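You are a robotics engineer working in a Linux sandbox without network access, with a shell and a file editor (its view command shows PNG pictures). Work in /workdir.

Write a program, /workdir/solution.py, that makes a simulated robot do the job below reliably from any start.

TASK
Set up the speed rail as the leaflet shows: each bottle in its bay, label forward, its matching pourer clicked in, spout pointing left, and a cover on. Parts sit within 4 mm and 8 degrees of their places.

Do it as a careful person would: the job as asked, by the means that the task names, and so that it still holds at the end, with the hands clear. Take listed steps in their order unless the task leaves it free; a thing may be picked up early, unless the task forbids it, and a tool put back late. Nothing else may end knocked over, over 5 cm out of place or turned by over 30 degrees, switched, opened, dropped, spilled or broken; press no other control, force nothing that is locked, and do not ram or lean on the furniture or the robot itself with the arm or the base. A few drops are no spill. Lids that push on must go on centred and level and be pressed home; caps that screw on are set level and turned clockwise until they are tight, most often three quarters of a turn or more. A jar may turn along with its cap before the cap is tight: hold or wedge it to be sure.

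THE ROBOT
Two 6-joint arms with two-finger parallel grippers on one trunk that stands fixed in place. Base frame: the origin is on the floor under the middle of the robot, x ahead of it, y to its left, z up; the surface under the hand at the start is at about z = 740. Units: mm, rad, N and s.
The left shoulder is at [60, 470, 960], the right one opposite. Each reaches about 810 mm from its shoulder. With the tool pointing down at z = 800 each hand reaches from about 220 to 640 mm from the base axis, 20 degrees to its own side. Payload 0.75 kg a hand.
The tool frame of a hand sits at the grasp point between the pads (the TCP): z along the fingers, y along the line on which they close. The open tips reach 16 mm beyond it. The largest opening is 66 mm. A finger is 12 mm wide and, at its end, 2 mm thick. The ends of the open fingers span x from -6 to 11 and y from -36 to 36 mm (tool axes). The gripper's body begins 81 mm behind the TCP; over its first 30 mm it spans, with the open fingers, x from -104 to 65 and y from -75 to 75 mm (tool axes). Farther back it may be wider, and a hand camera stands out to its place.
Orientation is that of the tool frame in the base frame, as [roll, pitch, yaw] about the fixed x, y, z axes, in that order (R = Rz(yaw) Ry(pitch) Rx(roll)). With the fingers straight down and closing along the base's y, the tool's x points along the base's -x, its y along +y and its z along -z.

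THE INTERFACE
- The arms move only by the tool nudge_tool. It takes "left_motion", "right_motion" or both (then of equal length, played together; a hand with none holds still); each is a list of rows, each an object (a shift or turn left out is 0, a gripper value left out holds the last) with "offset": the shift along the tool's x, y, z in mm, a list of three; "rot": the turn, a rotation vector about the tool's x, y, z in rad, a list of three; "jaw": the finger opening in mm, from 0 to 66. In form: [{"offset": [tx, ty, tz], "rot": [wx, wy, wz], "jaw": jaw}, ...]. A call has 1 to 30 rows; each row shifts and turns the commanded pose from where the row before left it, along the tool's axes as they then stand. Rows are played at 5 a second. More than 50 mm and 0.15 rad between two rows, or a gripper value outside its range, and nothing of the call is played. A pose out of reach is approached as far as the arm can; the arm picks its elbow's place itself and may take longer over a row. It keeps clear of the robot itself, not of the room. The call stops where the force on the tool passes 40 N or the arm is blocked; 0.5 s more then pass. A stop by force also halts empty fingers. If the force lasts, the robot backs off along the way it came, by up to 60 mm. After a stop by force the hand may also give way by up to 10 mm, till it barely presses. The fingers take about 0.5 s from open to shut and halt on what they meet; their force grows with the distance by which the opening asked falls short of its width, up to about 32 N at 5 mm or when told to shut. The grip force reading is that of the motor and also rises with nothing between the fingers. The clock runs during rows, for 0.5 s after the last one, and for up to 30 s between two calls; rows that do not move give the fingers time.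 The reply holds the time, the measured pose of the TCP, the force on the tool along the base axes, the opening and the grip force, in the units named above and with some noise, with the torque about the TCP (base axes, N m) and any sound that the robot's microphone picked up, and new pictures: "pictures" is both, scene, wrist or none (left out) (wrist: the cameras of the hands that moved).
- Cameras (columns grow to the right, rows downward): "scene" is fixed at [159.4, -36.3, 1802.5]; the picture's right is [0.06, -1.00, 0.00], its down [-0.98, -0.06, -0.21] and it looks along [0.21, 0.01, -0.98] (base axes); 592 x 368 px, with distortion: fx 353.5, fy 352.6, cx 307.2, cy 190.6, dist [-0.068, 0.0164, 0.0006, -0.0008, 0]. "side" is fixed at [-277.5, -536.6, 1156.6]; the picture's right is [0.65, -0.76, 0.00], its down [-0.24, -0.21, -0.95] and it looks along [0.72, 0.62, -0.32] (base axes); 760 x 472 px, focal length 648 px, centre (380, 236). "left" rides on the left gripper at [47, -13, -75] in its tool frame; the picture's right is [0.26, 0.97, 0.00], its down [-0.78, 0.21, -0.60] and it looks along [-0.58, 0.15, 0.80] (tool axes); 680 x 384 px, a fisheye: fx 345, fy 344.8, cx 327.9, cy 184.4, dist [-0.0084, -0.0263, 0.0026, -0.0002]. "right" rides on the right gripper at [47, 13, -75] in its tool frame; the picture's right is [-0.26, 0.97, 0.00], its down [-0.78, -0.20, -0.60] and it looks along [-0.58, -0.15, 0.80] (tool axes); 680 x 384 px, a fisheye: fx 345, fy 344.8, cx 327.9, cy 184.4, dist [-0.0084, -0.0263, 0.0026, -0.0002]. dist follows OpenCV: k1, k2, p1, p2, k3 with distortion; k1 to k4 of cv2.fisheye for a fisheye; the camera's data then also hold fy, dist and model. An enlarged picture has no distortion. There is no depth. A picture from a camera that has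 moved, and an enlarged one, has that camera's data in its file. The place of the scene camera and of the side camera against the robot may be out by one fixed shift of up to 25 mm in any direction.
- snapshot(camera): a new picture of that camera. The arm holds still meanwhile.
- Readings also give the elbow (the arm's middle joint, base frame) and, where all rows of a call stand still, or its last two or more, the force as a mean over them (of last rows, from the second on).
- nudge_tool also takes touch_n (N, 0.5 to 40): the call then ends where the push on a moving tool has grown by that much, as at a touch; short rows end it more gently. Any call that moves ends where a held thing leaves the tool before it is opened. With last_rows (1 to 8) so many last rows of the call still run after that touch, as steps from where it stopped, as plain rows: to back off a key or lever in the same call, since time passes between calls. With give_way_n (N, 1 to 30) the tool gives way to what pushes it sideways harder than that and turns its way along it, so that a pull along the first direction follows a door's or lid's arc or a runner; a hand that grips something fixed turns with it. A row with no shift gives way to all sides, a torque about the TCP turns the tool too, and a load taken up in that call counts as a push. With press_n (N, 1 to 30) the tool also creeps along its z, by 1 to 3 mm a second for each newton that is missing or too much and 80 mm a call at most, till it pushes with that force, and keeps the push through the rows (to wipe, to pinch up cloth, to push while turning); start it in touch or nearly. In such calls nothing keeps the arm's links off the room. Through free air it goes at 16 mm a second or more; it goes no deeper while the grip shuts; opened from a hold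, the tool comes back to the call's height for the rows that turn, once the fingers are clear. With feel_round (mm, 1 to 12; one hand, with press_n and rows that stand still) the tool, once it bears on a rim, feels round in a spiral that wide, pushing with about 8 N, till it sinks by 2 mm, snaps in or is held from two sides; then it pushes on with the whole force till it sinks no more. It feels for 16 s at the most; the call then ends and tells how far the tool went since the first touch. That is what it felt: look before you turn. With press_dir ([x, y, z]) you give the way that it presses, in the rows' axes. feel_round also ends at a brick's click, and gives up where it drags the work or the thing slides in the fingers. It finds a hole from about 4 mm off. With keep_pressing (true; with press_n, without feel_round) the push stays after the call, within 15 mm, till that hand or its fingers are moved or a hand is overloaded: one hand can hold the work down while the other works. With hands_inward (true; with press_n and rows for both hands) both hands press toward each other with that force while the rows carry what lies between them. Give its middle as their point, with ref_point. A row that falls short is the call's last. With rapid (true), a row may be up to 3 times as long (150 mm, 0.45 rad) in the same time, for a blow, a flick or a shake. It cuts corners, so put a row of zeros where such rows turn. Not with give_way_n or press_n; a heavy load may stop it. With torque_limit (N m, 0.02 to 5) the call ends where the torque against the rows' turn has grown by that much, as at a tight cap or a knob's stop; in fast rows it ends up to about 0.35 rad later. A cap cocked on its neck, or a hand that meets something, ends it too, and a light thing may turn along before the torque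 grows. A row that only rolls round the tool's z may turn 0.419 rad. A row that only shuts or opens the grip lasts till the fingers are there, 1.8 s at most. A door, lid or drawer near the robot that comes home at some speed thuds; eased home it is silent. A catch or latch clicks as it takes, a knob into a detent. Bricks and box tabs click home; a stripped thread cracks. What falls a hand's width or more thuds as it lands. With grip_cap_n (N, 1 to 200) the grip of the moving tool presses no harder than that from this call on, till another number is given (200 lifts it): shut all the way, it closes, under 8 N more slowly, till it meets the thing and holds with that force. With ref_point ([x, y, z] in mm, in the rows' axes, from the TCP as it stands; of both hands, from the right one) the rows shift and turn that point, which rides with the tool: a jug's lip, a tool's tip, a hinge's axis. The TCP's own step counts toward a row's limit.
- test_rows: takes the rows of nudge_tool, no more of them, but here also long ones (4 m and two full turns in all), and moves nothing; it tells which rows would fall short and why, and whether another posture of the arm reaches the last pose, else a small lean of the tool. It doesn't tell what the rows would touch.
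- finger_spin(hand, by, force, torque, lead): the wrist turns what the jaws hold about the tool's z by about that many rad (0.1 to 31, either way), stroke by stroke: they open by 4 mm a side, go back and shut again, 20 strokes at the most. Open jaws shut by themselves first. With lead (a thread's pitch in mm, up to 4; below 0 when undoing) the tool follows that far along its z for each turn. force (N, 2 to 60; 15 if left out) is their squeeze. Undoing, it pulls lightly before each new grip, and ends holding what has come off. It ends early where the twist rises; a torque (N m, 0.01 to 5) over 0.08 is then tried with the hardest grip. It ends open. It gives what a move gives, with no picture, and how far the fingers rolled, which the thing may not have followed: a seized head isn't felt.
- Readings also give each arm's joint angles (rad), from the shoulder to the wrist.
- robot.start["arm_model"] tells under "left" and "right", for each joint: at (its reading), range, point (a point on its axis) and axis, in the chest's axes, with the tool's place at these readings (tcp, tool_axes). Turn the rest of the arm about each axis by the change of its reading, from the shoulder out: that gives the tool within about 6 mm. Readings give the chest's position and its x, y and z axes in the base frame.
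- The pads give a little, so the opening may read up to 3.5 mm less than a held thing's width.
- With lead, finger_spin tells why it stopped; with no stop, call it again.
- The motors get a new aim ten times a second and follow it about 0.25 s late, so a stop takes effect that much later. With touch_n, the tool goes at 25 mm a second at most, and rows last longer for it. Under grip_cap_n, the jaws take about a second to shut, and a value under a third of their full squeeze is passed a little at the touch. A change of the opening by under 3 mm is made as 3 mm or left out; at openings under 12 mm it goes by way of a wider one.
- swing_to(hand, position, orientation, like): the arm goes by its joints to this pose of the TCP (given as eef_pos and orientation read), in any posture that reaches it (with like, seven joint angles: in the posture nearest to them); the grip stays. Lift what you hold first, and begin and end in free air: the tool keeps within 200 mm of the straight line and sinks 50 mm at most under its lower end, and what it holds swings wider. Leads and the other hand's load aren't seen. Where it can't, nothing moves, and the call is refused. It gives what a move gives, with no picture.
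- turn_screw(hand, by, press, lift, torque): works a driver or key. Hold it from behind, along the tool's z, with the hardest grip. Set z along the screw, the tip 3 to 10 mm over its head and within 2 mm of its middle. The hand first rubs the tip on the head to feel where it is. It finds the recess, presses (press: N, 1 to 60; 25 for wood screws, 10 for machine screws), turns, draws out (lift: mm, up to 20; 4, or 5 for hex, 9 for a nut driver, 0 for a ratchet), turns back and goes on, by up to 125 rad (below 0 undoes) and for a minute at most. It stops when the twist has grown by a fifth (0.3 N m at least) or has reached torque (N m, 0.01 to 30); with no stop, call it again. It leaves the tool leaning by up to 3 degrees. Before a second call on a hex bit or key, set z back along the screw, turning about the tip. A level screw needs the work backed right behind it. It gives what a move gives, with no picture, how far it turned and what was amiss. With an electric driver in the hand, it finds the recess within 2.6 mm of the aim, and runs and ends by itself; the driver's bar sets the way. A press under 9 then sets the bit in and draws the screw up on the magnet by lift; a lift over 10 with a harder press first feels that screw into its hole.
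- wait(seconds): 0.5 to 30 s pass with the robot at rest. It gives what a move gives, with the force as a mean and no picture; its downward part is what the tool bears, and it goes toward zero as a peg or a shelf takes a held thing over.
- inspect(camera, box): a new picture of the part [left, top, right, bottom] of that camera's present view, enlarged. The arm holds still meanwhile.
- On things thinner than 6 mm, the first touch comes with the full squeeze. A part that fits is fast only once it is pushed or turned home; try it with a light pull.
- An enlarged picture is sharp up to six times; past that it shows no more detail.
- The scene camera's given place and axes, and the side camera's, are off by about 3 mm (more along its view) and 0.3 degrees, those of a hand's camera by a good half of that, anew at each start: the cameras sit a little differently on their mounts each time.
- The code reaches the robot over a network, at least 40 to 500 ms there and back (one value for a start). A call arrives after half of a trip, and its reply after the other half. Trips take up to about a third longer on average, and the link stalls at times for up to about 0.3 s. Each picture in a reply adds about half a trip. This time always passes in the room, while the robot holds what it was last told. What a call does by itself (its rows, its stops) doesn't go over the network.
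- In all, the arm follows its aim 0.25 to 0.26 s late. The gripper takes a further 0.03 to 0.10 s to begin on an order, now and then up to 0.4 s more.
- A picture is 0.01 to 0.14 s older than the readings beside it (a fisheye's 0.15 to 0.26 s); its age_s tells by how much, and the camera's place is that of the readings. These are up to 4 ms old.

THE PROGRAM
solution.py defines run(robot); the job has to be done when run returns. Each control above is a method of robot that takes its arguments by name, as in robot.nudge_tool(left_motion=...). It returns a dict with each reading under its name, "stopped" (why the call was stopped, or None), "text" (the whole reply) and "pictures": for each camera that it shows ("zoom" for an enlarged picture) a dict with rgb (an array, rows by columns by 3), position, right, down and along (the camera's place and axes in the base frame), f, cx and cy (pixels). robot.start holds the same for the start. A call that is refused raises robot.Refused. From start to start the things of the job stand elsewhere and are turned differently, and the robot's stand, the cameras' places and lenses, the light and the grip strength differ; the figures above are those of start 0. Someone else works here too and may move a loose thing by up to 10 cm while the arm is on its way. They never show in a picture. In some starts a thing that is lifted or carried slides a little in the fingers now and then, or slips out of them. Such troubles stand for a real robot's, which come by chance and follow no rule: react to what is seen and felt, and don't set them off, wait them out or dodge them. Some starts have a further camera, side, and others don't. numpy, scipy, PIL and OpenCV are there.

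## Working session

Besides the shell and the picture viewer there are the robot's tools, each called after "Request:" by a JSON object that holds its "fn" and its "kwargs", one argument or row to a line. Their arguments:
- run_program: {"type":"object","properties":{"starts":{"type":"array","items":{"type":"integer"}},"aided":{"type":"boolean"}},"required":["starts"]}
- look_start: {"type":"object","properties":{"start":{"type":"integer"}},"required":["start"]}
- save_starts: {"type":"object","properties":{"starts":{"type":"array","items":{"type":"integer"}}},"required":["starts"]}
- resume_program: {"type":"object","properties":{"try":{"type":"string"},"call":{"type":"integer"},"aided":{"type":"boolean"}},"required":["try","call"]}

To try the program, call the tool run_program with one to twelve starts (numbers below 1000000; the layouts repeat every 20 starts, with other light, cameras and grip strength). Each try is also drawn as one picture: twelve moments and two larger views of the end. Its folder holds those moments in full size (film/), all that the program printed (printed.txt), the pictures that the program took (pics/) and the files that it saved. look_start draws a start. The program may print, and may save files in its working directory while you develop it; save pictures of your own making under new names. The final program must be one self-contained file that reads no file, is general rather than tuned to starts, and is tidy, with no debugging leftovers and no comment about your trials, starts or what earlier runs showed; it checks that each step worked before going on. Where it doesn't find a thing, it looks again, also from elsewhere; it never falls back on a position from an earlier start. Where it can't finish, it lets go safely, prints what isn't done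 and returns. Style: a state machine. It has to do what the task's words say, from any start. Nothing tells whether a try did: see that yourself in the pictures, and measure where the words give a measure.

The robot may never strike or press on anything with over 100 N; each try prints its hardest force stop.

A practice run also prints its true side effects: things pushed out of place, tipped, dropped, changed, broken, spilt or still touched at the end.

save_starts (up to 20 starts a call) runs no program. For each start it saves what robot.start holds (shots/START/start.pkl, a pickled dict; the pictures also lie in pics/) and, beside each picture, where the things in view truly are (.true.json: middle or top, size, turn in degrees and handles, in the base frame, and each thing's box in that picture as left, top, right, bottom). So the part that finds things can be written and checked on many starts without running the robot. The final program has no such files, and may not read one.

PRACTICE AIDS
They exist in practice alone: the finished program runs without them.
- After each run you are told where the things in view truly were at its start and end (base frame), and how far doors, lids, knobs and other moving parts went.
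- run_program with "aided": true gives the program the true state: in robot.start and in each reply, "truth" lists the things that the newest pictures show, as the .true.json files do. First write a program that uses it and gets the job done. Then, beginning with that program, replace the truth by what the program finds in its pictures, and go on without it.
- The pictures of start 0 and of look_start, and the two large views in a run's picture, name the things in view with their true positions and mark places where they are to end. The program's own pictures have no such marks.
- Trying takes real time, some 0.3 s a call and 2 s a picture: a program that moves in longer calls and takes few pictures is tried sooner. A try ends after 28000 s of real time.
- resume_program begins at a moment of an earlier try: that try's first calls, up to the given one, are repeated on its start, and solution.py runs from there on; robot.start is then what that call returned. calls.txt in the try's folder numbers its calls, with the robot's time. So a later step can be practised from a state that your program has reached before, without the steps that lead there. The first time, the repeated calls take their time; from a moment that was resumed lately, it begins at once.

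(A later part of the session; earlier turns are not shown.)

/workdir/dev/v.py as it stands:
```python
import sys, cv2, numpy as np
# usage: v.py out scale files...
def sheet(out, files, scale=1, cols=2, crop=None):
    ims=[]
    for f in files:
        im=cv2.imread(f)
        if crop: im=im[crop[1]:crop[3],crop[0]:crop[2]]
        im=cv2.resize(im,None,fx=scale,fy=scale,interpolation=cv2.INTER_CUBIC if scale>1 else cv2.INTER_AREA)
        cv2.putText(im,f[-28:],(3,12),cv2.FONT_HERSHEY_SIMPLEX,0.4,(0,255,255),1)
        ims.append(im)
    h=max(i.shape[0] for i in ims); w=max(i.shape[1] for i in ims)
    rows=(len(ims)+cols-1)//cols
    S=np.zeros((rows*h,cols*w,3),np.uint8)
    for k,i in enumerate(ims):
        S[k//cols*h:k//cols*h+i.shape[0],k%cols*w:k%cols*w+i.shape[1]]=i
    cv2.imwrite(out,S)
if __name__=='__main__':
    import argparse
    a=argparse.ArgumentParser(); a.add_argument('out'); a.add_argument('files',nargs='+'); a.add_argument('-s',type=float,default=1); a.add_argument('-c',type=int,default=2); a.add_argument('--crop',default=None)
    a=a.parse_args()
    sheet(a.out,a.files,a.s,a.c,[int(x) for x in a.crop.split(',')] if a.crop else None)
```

View /workdir/dev/a.png

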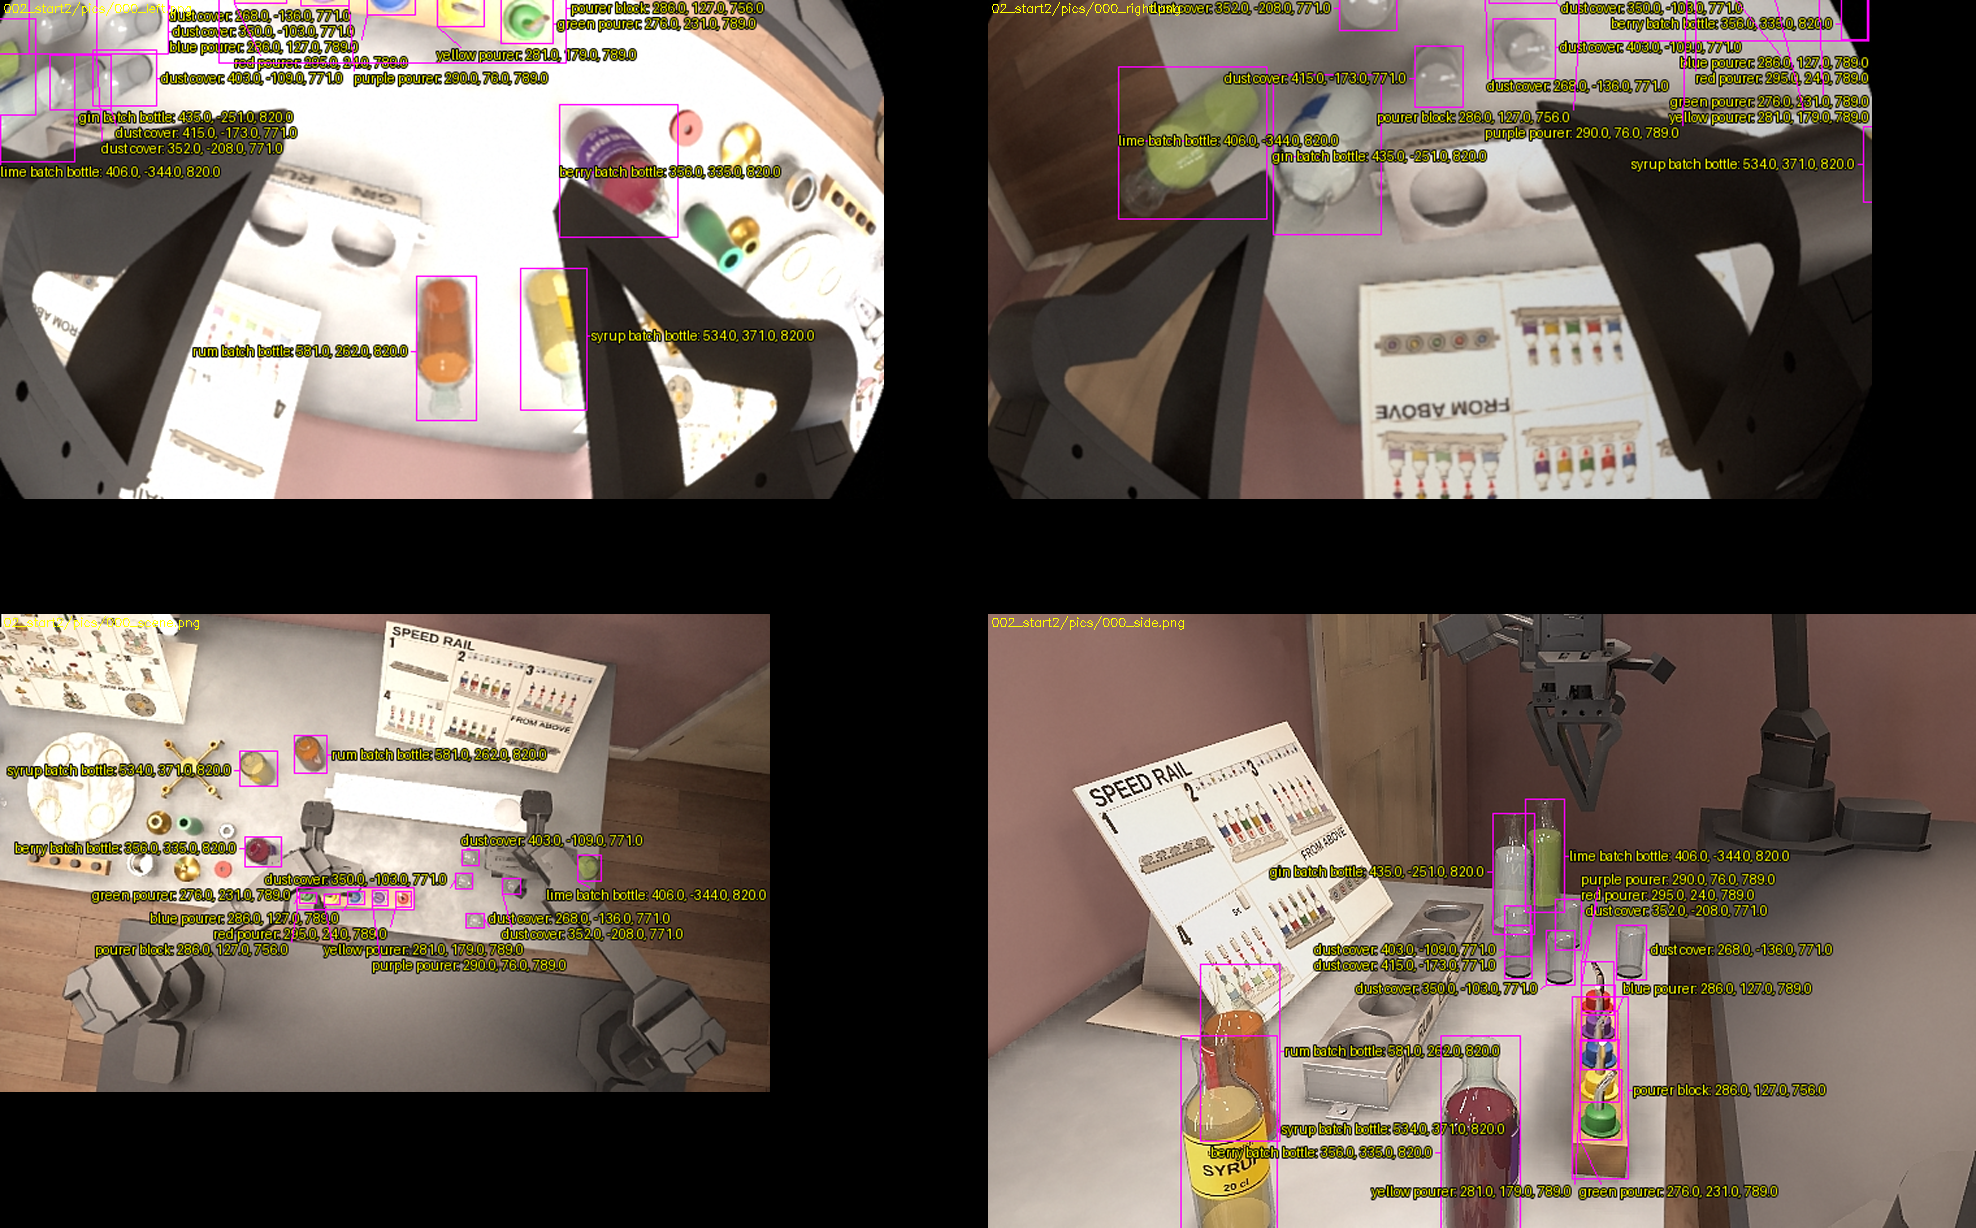

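View /workdir/dev/b.png

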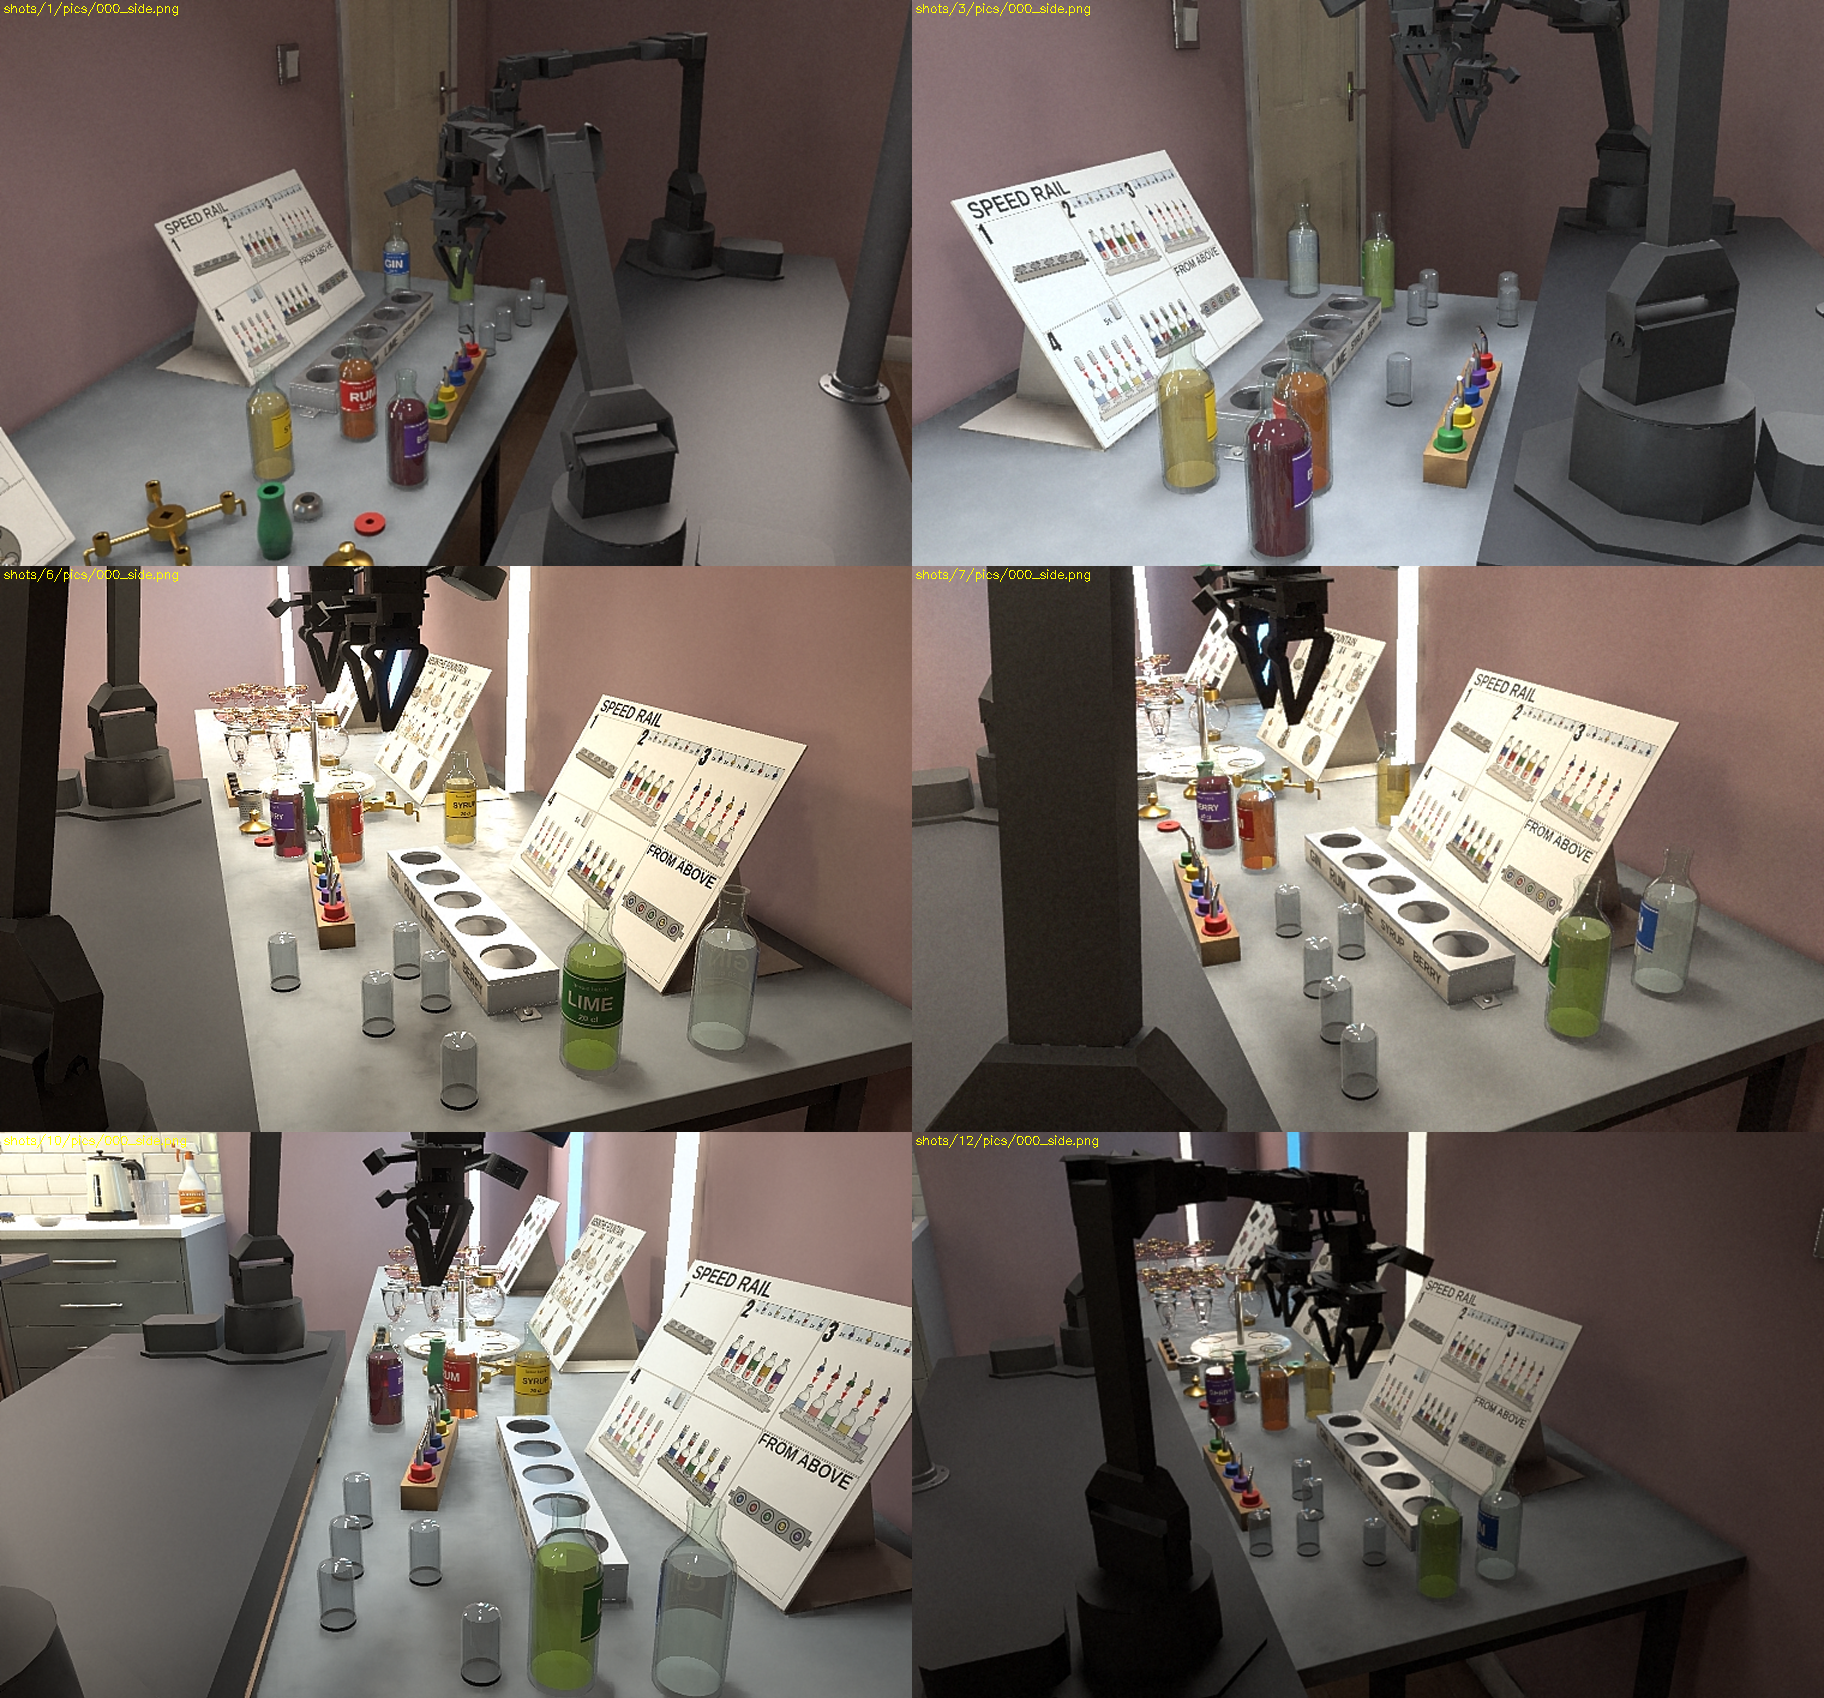

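```bash
cd /workdir; cat > dev/base.py <<'E'
import math, time, pickle
import numpy as np, cv2
from scipy.spatial.transform import Rotation as Rot
np.set_printoptions(precision=2, suppress=True, linewidth=200)

def rpy(o): return Rot.from_euler('xyz', o).as_matrix()
def rotvec(v): return Rot.from_rotvec(v).as_matrix()
def logrot(R): return Rot.from_matrix(R).as_rotvec()
def rz(a): return rotvec([0,0,a])
def tool_axes(az, lean):
    """fingers down, leaned by `lean` so that they point towards azimuth az; camera on the near side"""
    return rz(az) @ rotvec([0,-lean,0]) @ np.diag([-1.,1,-1])

def project(pic, P):
    P=np.atleast_2d(np.asarray(P,float))-pic['position']
    x=P@pic['right']; y=P@pic['down']; z=P@pic['along']
    f=pic['f']; fy=pic.get('fy',f); m=pic.get('model')
    if m=='fisheye':
        r=np.hypot(x,y); t=np.arctan2(r,z); k=pic['dist']
        d=t*(1+k[0]*t**2+k[1]*t**4+k[2]*t**6+k[3]*t**8)/np.maximum(r,1e-9)
        u,v=x*d,y*d
    else:
        u,v=x/z,y/z
        if m=='radial':
            k1,k2,p1,p2,k3=pic['dist']; r2=u*u+v*v; s=1+k1*r2+k2*r2**2+k3*r2**3
            u,v=u*s+2*p1*u*v+p2*(r2+2*u*u), v*s+p1*(r2+2*v*v)+2*p2*u*v
    return np.stack([f*u+pic['cx'],fy*v+pic['cy']],-1)

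class Dev:
    def __init__(s, robot):
        s.r=robot; s.last=robot.start; s.log=[]; s.cmd={h:s.pose(h) for h in ('left','right')}
    def pose(s,h): return np.array(s.last[h+'_eef_pos'],float), rpy(s.last[h+'_orientation'])
    def call(s,name,tag='',**k):
        o=getattr(s.r,name)(**k)
        if 'left_eef_pos' in o: s.last=o
        s.log.append((name,tag,k,o)); return o
    def rows(s,h,p,R,jaw=None,step=35,astep=0.12,n=None):
        p0,R0=s.cmd[h]; p=np.asarray(p,float)
        w=logrot(R0.T@R)
        if n is None: n=max(1,int(math.ceil(max(np.linalg.norm(p-p0)/step,np.linalg.norm(w)/astep))))
        out=[]
        for i in range(n):
            Ri=R0@rotvec(w*i/n)
            row={'offset':[float(x) for x in Ri.T@(p-p0)/n],'rot':[float(x) for x in w/n]}
            if jaw is not None: row['jaw']=jaw
            out.append(row)
        s.cmd[h]=(p,R)
        return out
    def go(s,h,p,R,jaw=None,step=35,astep=0.12,tag='',**k):
        rows=s.rows(h,p,R,jaw,step,astep)
        for i in range(0,len(rows),30):
            o=s.call('nudge_tool',tag,**{h+'_motion':rows[i:i+30]},**k)
        q,Q=s.pose(h)
        print(h,tag,'to',np.asarray(p,float),'err',q-p,np.degrees(logrot(Q@R.T)),'F',o[h+'_contact_force'],'w',o[h+'_gripper_width'],'t',o['time_s'],o['stopped'])
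        return o
    def zoom(s,cam,P,half,tag=''):
        pic=s.r.start['pictures'][cam]
        u,v=project(pic,P)[0]; H,W=pic['rgb'].shape[:2]
        hw=half; hh=half*H/W
        u=min(max(u,hw),W-hw); v=min(max(v,hh),H-hh)
        return s.call('inspect',tag,camera=cam,box=[int(u-hw),int(v-hh),int(u+hw),int(v+hh)])
    def save(s):
        pickle.dump((s.r.start,s.log),open('log.pkl','wb'))
E
cat > dev/e1.py <<'E'
def run(robot):
    d=Dev(robot)
    print([a for a in dir(robot) if not a.startswith('_')])
    print(robot.start.get('truth'))
    o=d.go('left',[200,620,1100],tool_axes(0.0,0.0)); print(o['text'])
    o=d.go('right',[200,-620,1100],tool_axes(0.0,0.0))
    o=d.call('snapshot',camera='scene'); print(o.keys()); print(o['text'])
    for P in [(560,120,820),(560,0,820),(560,-100,820),(640,120,900),(640,0,900),(640,-100,900),(460,120,780),(460,-60,780),(220,125,780),(260,-130,770),(412,362,820),(605,-235,820)]:
        o=d.zoom('scene',P,49)
    print(o['text']); print({k:v for k,v in o['pictures']['zoom'].items() if k!='rgb'},o['pictures']['zoom']['rgb'].shape)
    for P in [(560,120,820),(560,0,820),(560,-100,820),(640,120,920),(640,0,920),(640,-100,920),(460,120,780),(460,-60,780),(356,-255,820),(318,90,771),(412,362,820)]:
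        o=d.zoom('side',P,63)
    for p,az,lean in [((260,200,900),-0.6,0.0),((330,230,900),-0.5,0.5),((420,100,960),-0.6,0.7)]:
        d.go('left',[p[0],p[1],1050],tool_axes(az,lean))
        o=d.go('left',p,tool_axes(az,lean),pictures='wrist')
        o=d.call('inspect',camera='left',box=[250,50,450,200])
        print({k:v for k,v in o['pictures']['zoom'].items() if k!='rgb'},o['pictures']['zoom']['rgb'].shape)
        d.go('left',[p[0],p[1],1050],tool_axes(az,lean))
    d.save()
E
cat dev/base.py dev/e1.py > solution.py
```

```text
(no output)
```

Request:
{"fn": "run_program", "kwargs": {
  "starts": [0],
  "aided": true
}}

```text
start 0: the program ran to its end; ended at 36 s after 38 calls; force stops 0; side effects: none; picture: runs/003_start0/film.png
truly, at the start (base frame, mm): gin batch bottle middle [605.0, -235.0, 820.0], turned -22.0 degrees; dust cover middle [318.0, 90.0, 771.0], turned 146.0 degrees; rum batch bottle middle [412.0, 362.0, 820.0], turned 23.0 degrees; dust cover middle [365.0, 7.0, 771.0], turned 121.0 degrees; lime batch bottle middle [356.0, -255.0, 820.0], turned -109.0 degrees; dust cover middle [250.0, -121.0, 771.0], turned 132.0 degrees; syrup batch bottle middle [514.0, 360.0, 820.0], turned -89.0 degrees; dust cover middle [228.0, -62.0, 771.0], turned -92.0 degrees; berry batch bottle middle [285.0, 402.0, 820.0], turned 71.0 degrees; dust cover middle [271.0, -252.0, 771.0], turned -16.0 degrees; blue pourer middle [220.0, 125.0, 789.0], turned -60.0 degrees; red pourer middle [221.0, 21.0, 789.0], turned -140.0 degrees; green pourer middle [219.0, 229.0, 789.0], turned -15.0 degrees; yellow pourer middle [220.0, 177.0, 789.0], turned -90.0 degrees; purple pourer middle [220.0, 73.0, 789.0], turned -110.0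 degrees; pourer block middle [220.0, 125.0, 756.0], turned -90.0 degrees
truly, at the end (base frame, mm): gin batch bottle middle [605.0, -235.0, 820.0], turned -22.0 degrees; dust cover middle [318.0, 90.0, 771.0], turned 146.0 degrees; rum batch bottle middle [412.0, 362.0, 820.0], turned 23.0 degrees; dust cover middle [365.0, 7.0, 771.0], turned 121.0 degrees; lime batch bottle middle [356.0, -255.0, 820.0], turned -109.0 degrees; dust cover middle [250.0, -121.0, 771.0], turned 132.0 degrees; syrup batch bottle middle [514.0, 360.0, 820.0], turned -89.0 degrees; dust cover middle [228.0, -62.0, 771.0], turned -92.0 degrees; berry batch bottle middle [285.0, 402.0, 820.0], turned 71.0 degrees; dust cover middle [271.0, -252.0, 771.0], turned -16.0 degrees; blue pourer middle [220.0, 125.0, 789.0], turned -60.0 degrees; red pourer middle [221.0, 21.0, 789.0], turned -140.0 degrees; green pourer middle [219.0, 229.0, 789.0], turned -15.0 degrees; yellow pourer middle [220.0, 177.0, 789.0], turned -90.0 degrees; purple pourer middle [220.0, 73.0, 789.0], turned -110.0 degrees; speed rail leaflet middle [642.0, 84.0, 873.0], turned -97.0 degrees
, -0.009, -3.137]
right_contact_force: [2.6, 3.3, 1.7]
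right_ft_torque: [-0.13, 0.17, 0.03]
right_gripper_width: 65.9
right_grasp_force: 0.1
right_joint angles: [0.937, 0.429, 0.0, 1.107, 0.0, 1.625, 0.932]
right_elbow: [166.0, -326.0, 1208.0]
left joints allow a turn about the tool's z of: [2.094, -3.84]
chest position: [0.1, 0.1, 960.0]
chest axes: [[1.0, 0.0, 0.0], [0.0, 1.0, 0.0], [0.0, 0.0, 1.0]]
right  to [ 200. -620. 1100.] err [-2.4  1.4 -6.8] [ 1.29 -0.23 -0.03] F [-2.4, 3.1, -5.2] w 65.9 t 7.7 None
dict_keys(['stopped', 'text', 'taken', 'truth', 'pictures'])
taken
5.93 times; it has an f, cx and cy of its own
{'position': array([ 159.4,  -36.3, 1802.5]), 'right': array([ 0.06, -1.  ,  0.  ]), 'down': array([-0.98, -0.06, -0.21]), 'along': array([ 0.21,  0.01, -0.98]), 'f': 2096.1, 'cx': -147.3, 'cy': 620.2, 'age_s': 0.086} (373, 592, 3)
left  to [ 260.  200. 1050.] err [-3.6  1.4  1. ] [-0.14 -0.04  0.2 ] F [-3.2, 5.0, -1.9] w 65.9 t 20.7 None
left  to [260. 200. 900.] err [ 2.3 -0.3  5.8] [-0.65 -0.39 -0.04] F [-0.2, -1.8, 3.0] w 65.9 t 22.5 None
{'position': array([214.8, 216.9, 980.1]), 'right': array([ 0.34,  0.94, -0.01]), 'down': array([ 0.75, -0.26,  0.61]), 'along': array([ 0.57, -0.21, -0.8 ]), 'f': 1069.6, 'cx': 259.8, 'cy': 545.8, 'age_s': 0.214} (680, 680, 3)
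left  to [ 260.  200. 1050.] err [ 1.7 -1.4 -5.6] [ 0.46  0.52 -0.03] F [0.6, -1.6, -4.5] w 65.9 t 24.9 None
left  to [ 330.  230. 1050.] err [-2.  -1.  -1.3] [ 0.1   0.66 -0.16] F [4.1, -5.3, 1.7] w 65.9 t 26.6 None
left  to [330. 230. 900.] err [-0.5 -2.6  7.4] [-0.74 -0.25  0.07] F [0.0, -1.1, 3.2] w 65.9 t 28.4 None
{'position': array([254.6, 254.2, 949.6]), 'right': array([ 0.27,  0.95, -0.13]), 'down': array([0.44, 0.  , 0.9 ]), 'along': array([ 0.86, -0.3 , -0.42]), 'f': 1069.6, 'cx': 259.8, 'cy': 545.8, 'age_s': 0.234} (680, 680, 3)
left  to [ 330.  230. 1050.] err [-3.1  0.4 -7.1] [0.28 0.56 0.13] F [0.9, -1.2, -4.3] w 65.9 t 30.7 None
left  to [ 420.  100. 1050.] err [-3.   1.9  1.9] [0.17 0.37 0.31] F [-4.8, 6.5, -1.7] w 65.9 t 32.5 None
left  to [420. 100. 960.] err [-0.2 -0.7  6.3] [-0.36 -0.1   0.16] F [1.1, -0.5, 3.6] w 65.9 t 33.8 None
{'position': array([342.2, 136.5, 992.3]), 'right': array([ 0.38,  0.91, -0.17]), 'down': array([0.29, 0.06, 0.96]), 'along': array([ 0.88, -0.42, -0.24]), 'f': 1069.6, 'cx': 259.8, 'cy': 545.8, 'age_s': 0.222} (680, 680, 3)
left  to [ 420.  100. 1050.] err [  0.1  -1.5 -14.7] [1.06 0.87 0.11] F [1.0, -1.9, -4.6] w 65.9 t 35.8 None
```

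```bash
cd /workdir; ls runs/003_start0 runs/003_start0/pics | grep -v json; head -c 3500 runs/003_start0/printed.txt | cut -c1-600; cat runs/003_start0/calls.txt | cut -c1-200 | head
```

```text
runs/003_start0:
calls.txt
film
film.png
log.pkl
pics
printed.txt
solution.py

runs/003_start0/pics:
000_left.png
000_right.png
000_scene.png
000_side.png
004_scene.png
005_zoom.png
006_zoom.png
007_zoom.png
008_zoom.png
009_zoom.png
010_zoom.png
011_zoom.png
012_zoom.png
013_zoom.png
014_zoom.png
015_zoom.png
016_zoom.png
017_zoom.png
019_zoom.png
020_zoom.png
021_zoom.png
022_zoom.png
023_zoom.png
024_zoom.png
025_zoom.png
026_zoom.png
027_zoom.png
028_zoom.png
031_left.png
032_zoom.png
036_left.png
037_zoom.png
041_left.png
042_zoom.png
['Refused', 'start']
[{'name': 'gin batch bottle', 'centre': [605.0, -235.0, 820.0], 'size': [56.0, 56.0, 160.0], 'yaw': -22.0, 'tilt': 0, 'foot_top_z': [740.0, 900.0]}, {'name': 'dust cover', 'centre': [318.0, 90.0, 771.0], 'size': [33.0, 33.0, 62.0], 'yaw': 146.0, 'tilt': 0, 'foot_top_z': [740.0, 802.0]}, {'name': 'rum batch bottle', 'centre': [412.0, 362.0, 820.0], 'size': [56.0, 56.0, 160.0], 'yaw': 23.0, 'tilt': 0, 'foot_top_z': [740.0, 900.0]}, {'name': 'dust cover', 'centre': [365.0, 7.0, 771.0], 'size': [33.0, 33.0, 62.0], 'yaw': 121.0, 'tilt': 0, 'foot_top_z': [740.0, 802.0]}, {'name': 'lime batch bottle'
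left  to [ 200.  620. 1100.] err [ 1.4 -2.8 -5.7] [-1.29 -0.12  0.2 ] F [-1.5, -2.4, -4.9] w 65.9 t 3.7 None
time_s: 3.7
left_eef_pos: [201.4, 617.2, 1094.3]
left_orientation: [-3.119, 0.002, -3.138]
left_contact_force: [-1.5, -2.4, -4.9]
left_ft_torque: [0.16, -0.17, 0.0]
left_gripper_width: 65.9
left_grasp_force: 0.1
left_joint angles: [-0.822, -0.494, 0.0, 1.925, 0.017, 1.726, -0.817]
left_elbow: [-1.0, 404.1, 1252.3]
right_eef_pos: [341.5, -87.1, 1019.3]
right_orientation: [-3.128, -0.009, -3.137]
right_contact_force: [2.6, 3.3, 1.7]
right_ft_torque: [-0.13, 0.17, 0.03]
right_gripper_width: 65.9
right_grasp_force: 0.1
right_joint angles: [0.937, 0.429, 0.0, 1.107, 0.0, 1.625, 0.932]
right_elbow: [166.0, -326.0, 1208.0]
left joints allow a turn about the tool's z of: [2.094, -3.84]
chest position: [0.1, 0.1, 960.0]
chest axes: [[1.0, 0.0, 0.0], [0.0, 1.0, 0.0], [0.0, 0.0, 1.0]]
right  to [ 200. -620. 1100.] err [-2.4  1.4 -6.8] [ 1.29 -0.23 -0.03] F [-2.4, 3.1, -5.2] w 65.9 t 7.7 None
dict_keys(['stopped', 'text', 'taken', 'truth', 'pictures'])
taken
5.93 times; it has an f, cx and cy of its own
{'position': array([ 159.4,  -36.3, 1802.5]), 'right': array([ 0.06, -
1 3.7 s nudge_tool
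2 7.7 s nudge_tool
3 7.9 s snapshot
4 8.3 s inspect
5 8.7 s inspect
6 9.1 s inspect
7 9.5 s inspect
8 9.9 s inspect
9 10.3 s inspect
10 10.7 s inspect
```

View /workdir/runs/003_start0/film.png

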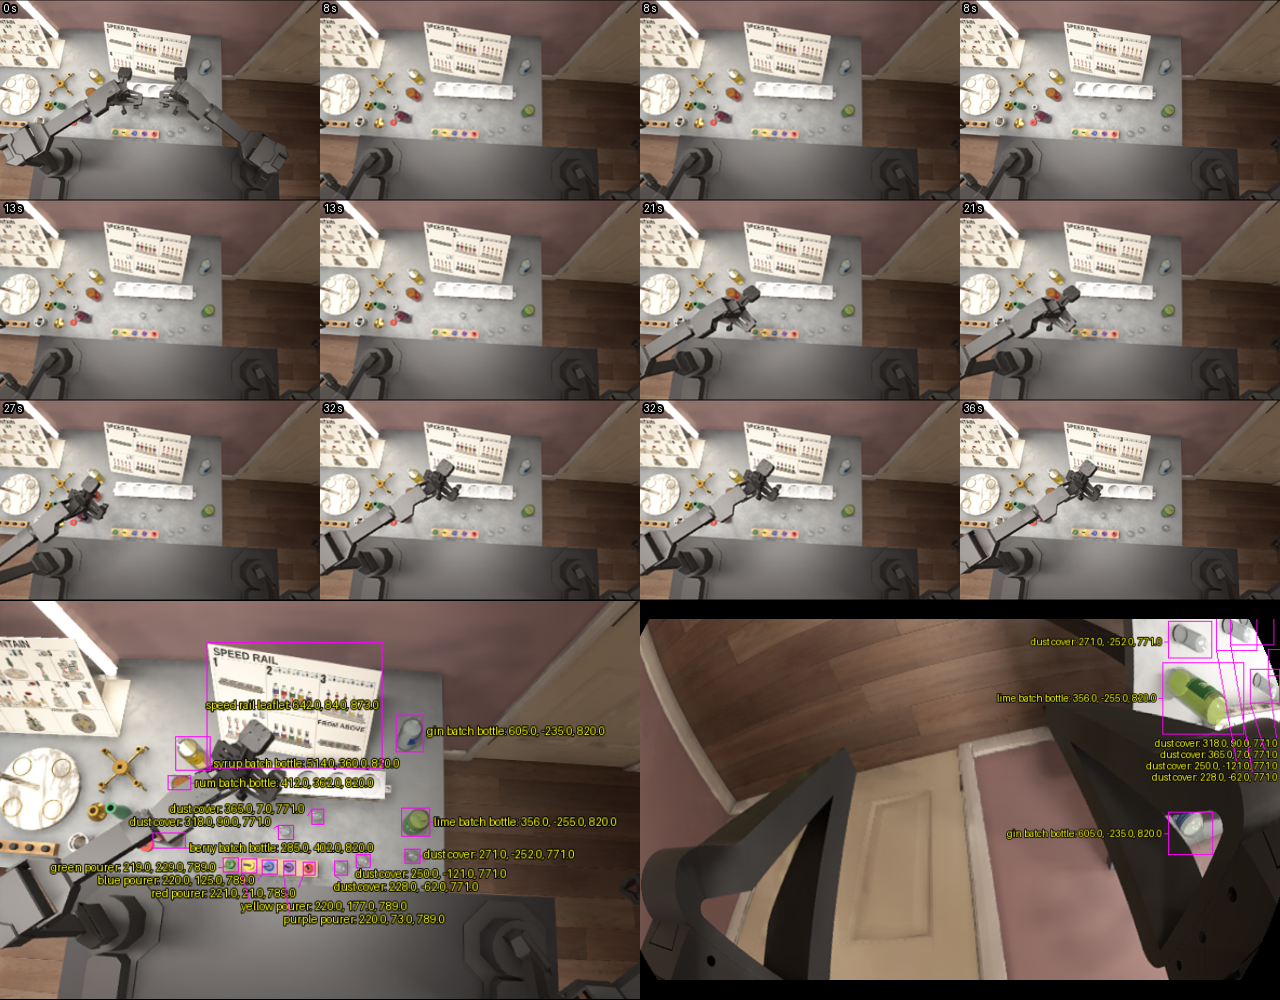

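```bash
cd /workdir; P=runs/003_start0/pics; python3 dev/v.py dev/a.png $P/0{05,06,07,08,09,10,11,12,13,14,15,16}_zoom.png -c 3;  python3 dev/v.py dev/b.png $P/0{17,19,20,21,22,23}_zoom.png -c 2;
```

```text
(no output)
```

View /workdir/dev/a.png

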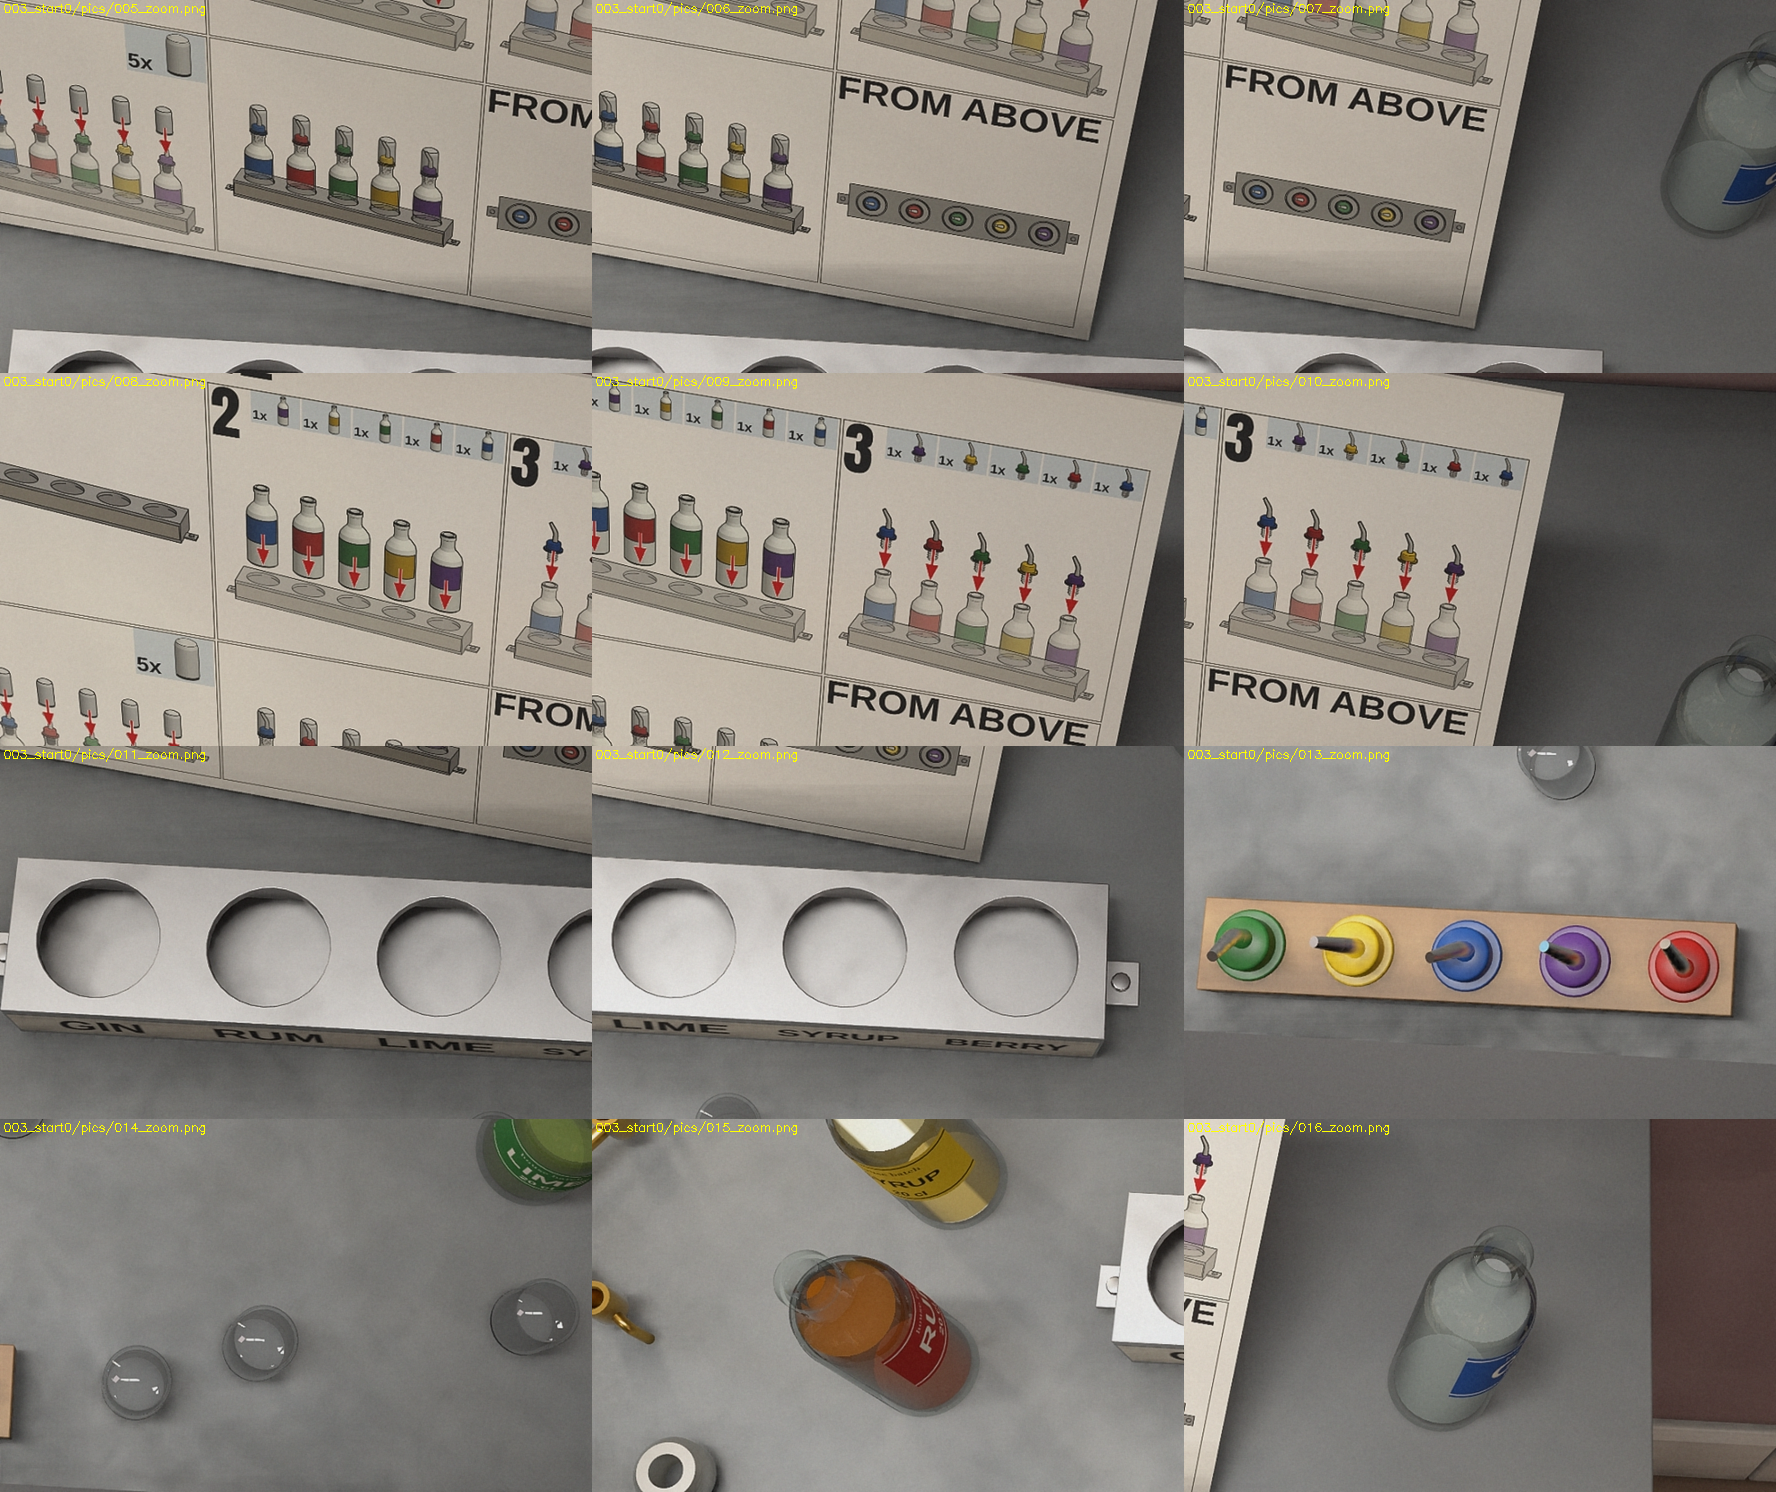

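View /workdir/dev/b.png

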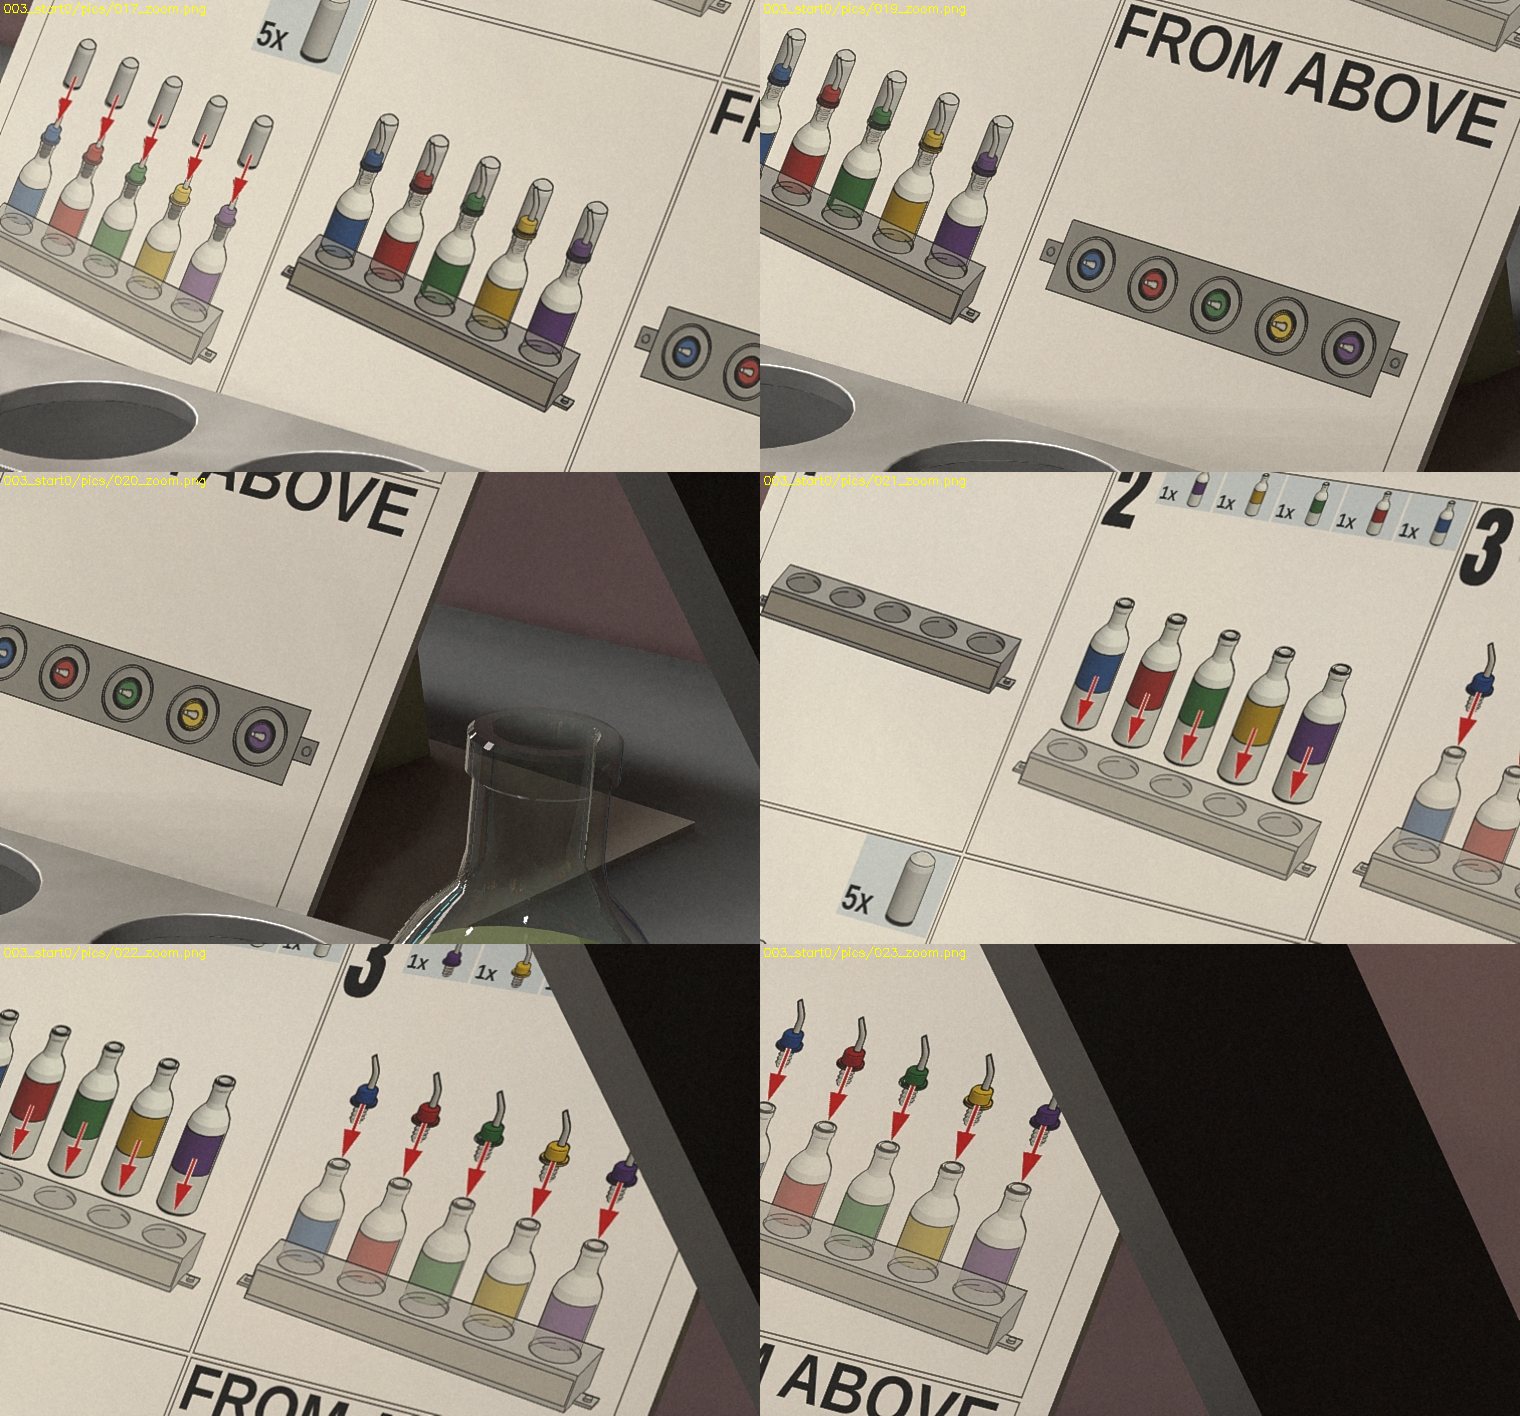

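```bash
cd /workdir; P=runs/003_start0/pics; python3 dev/v.py dev/a.png $P/031_left.png $P/036_left.png $P/041_left.png $P/0{32,37,42}_zoom.png -c 3 -s 0.9;  python3 dev/v.py dev/b.png $P/0{25,26,27,28}_zoom.png -c 2;
```

```text
(no output)
```

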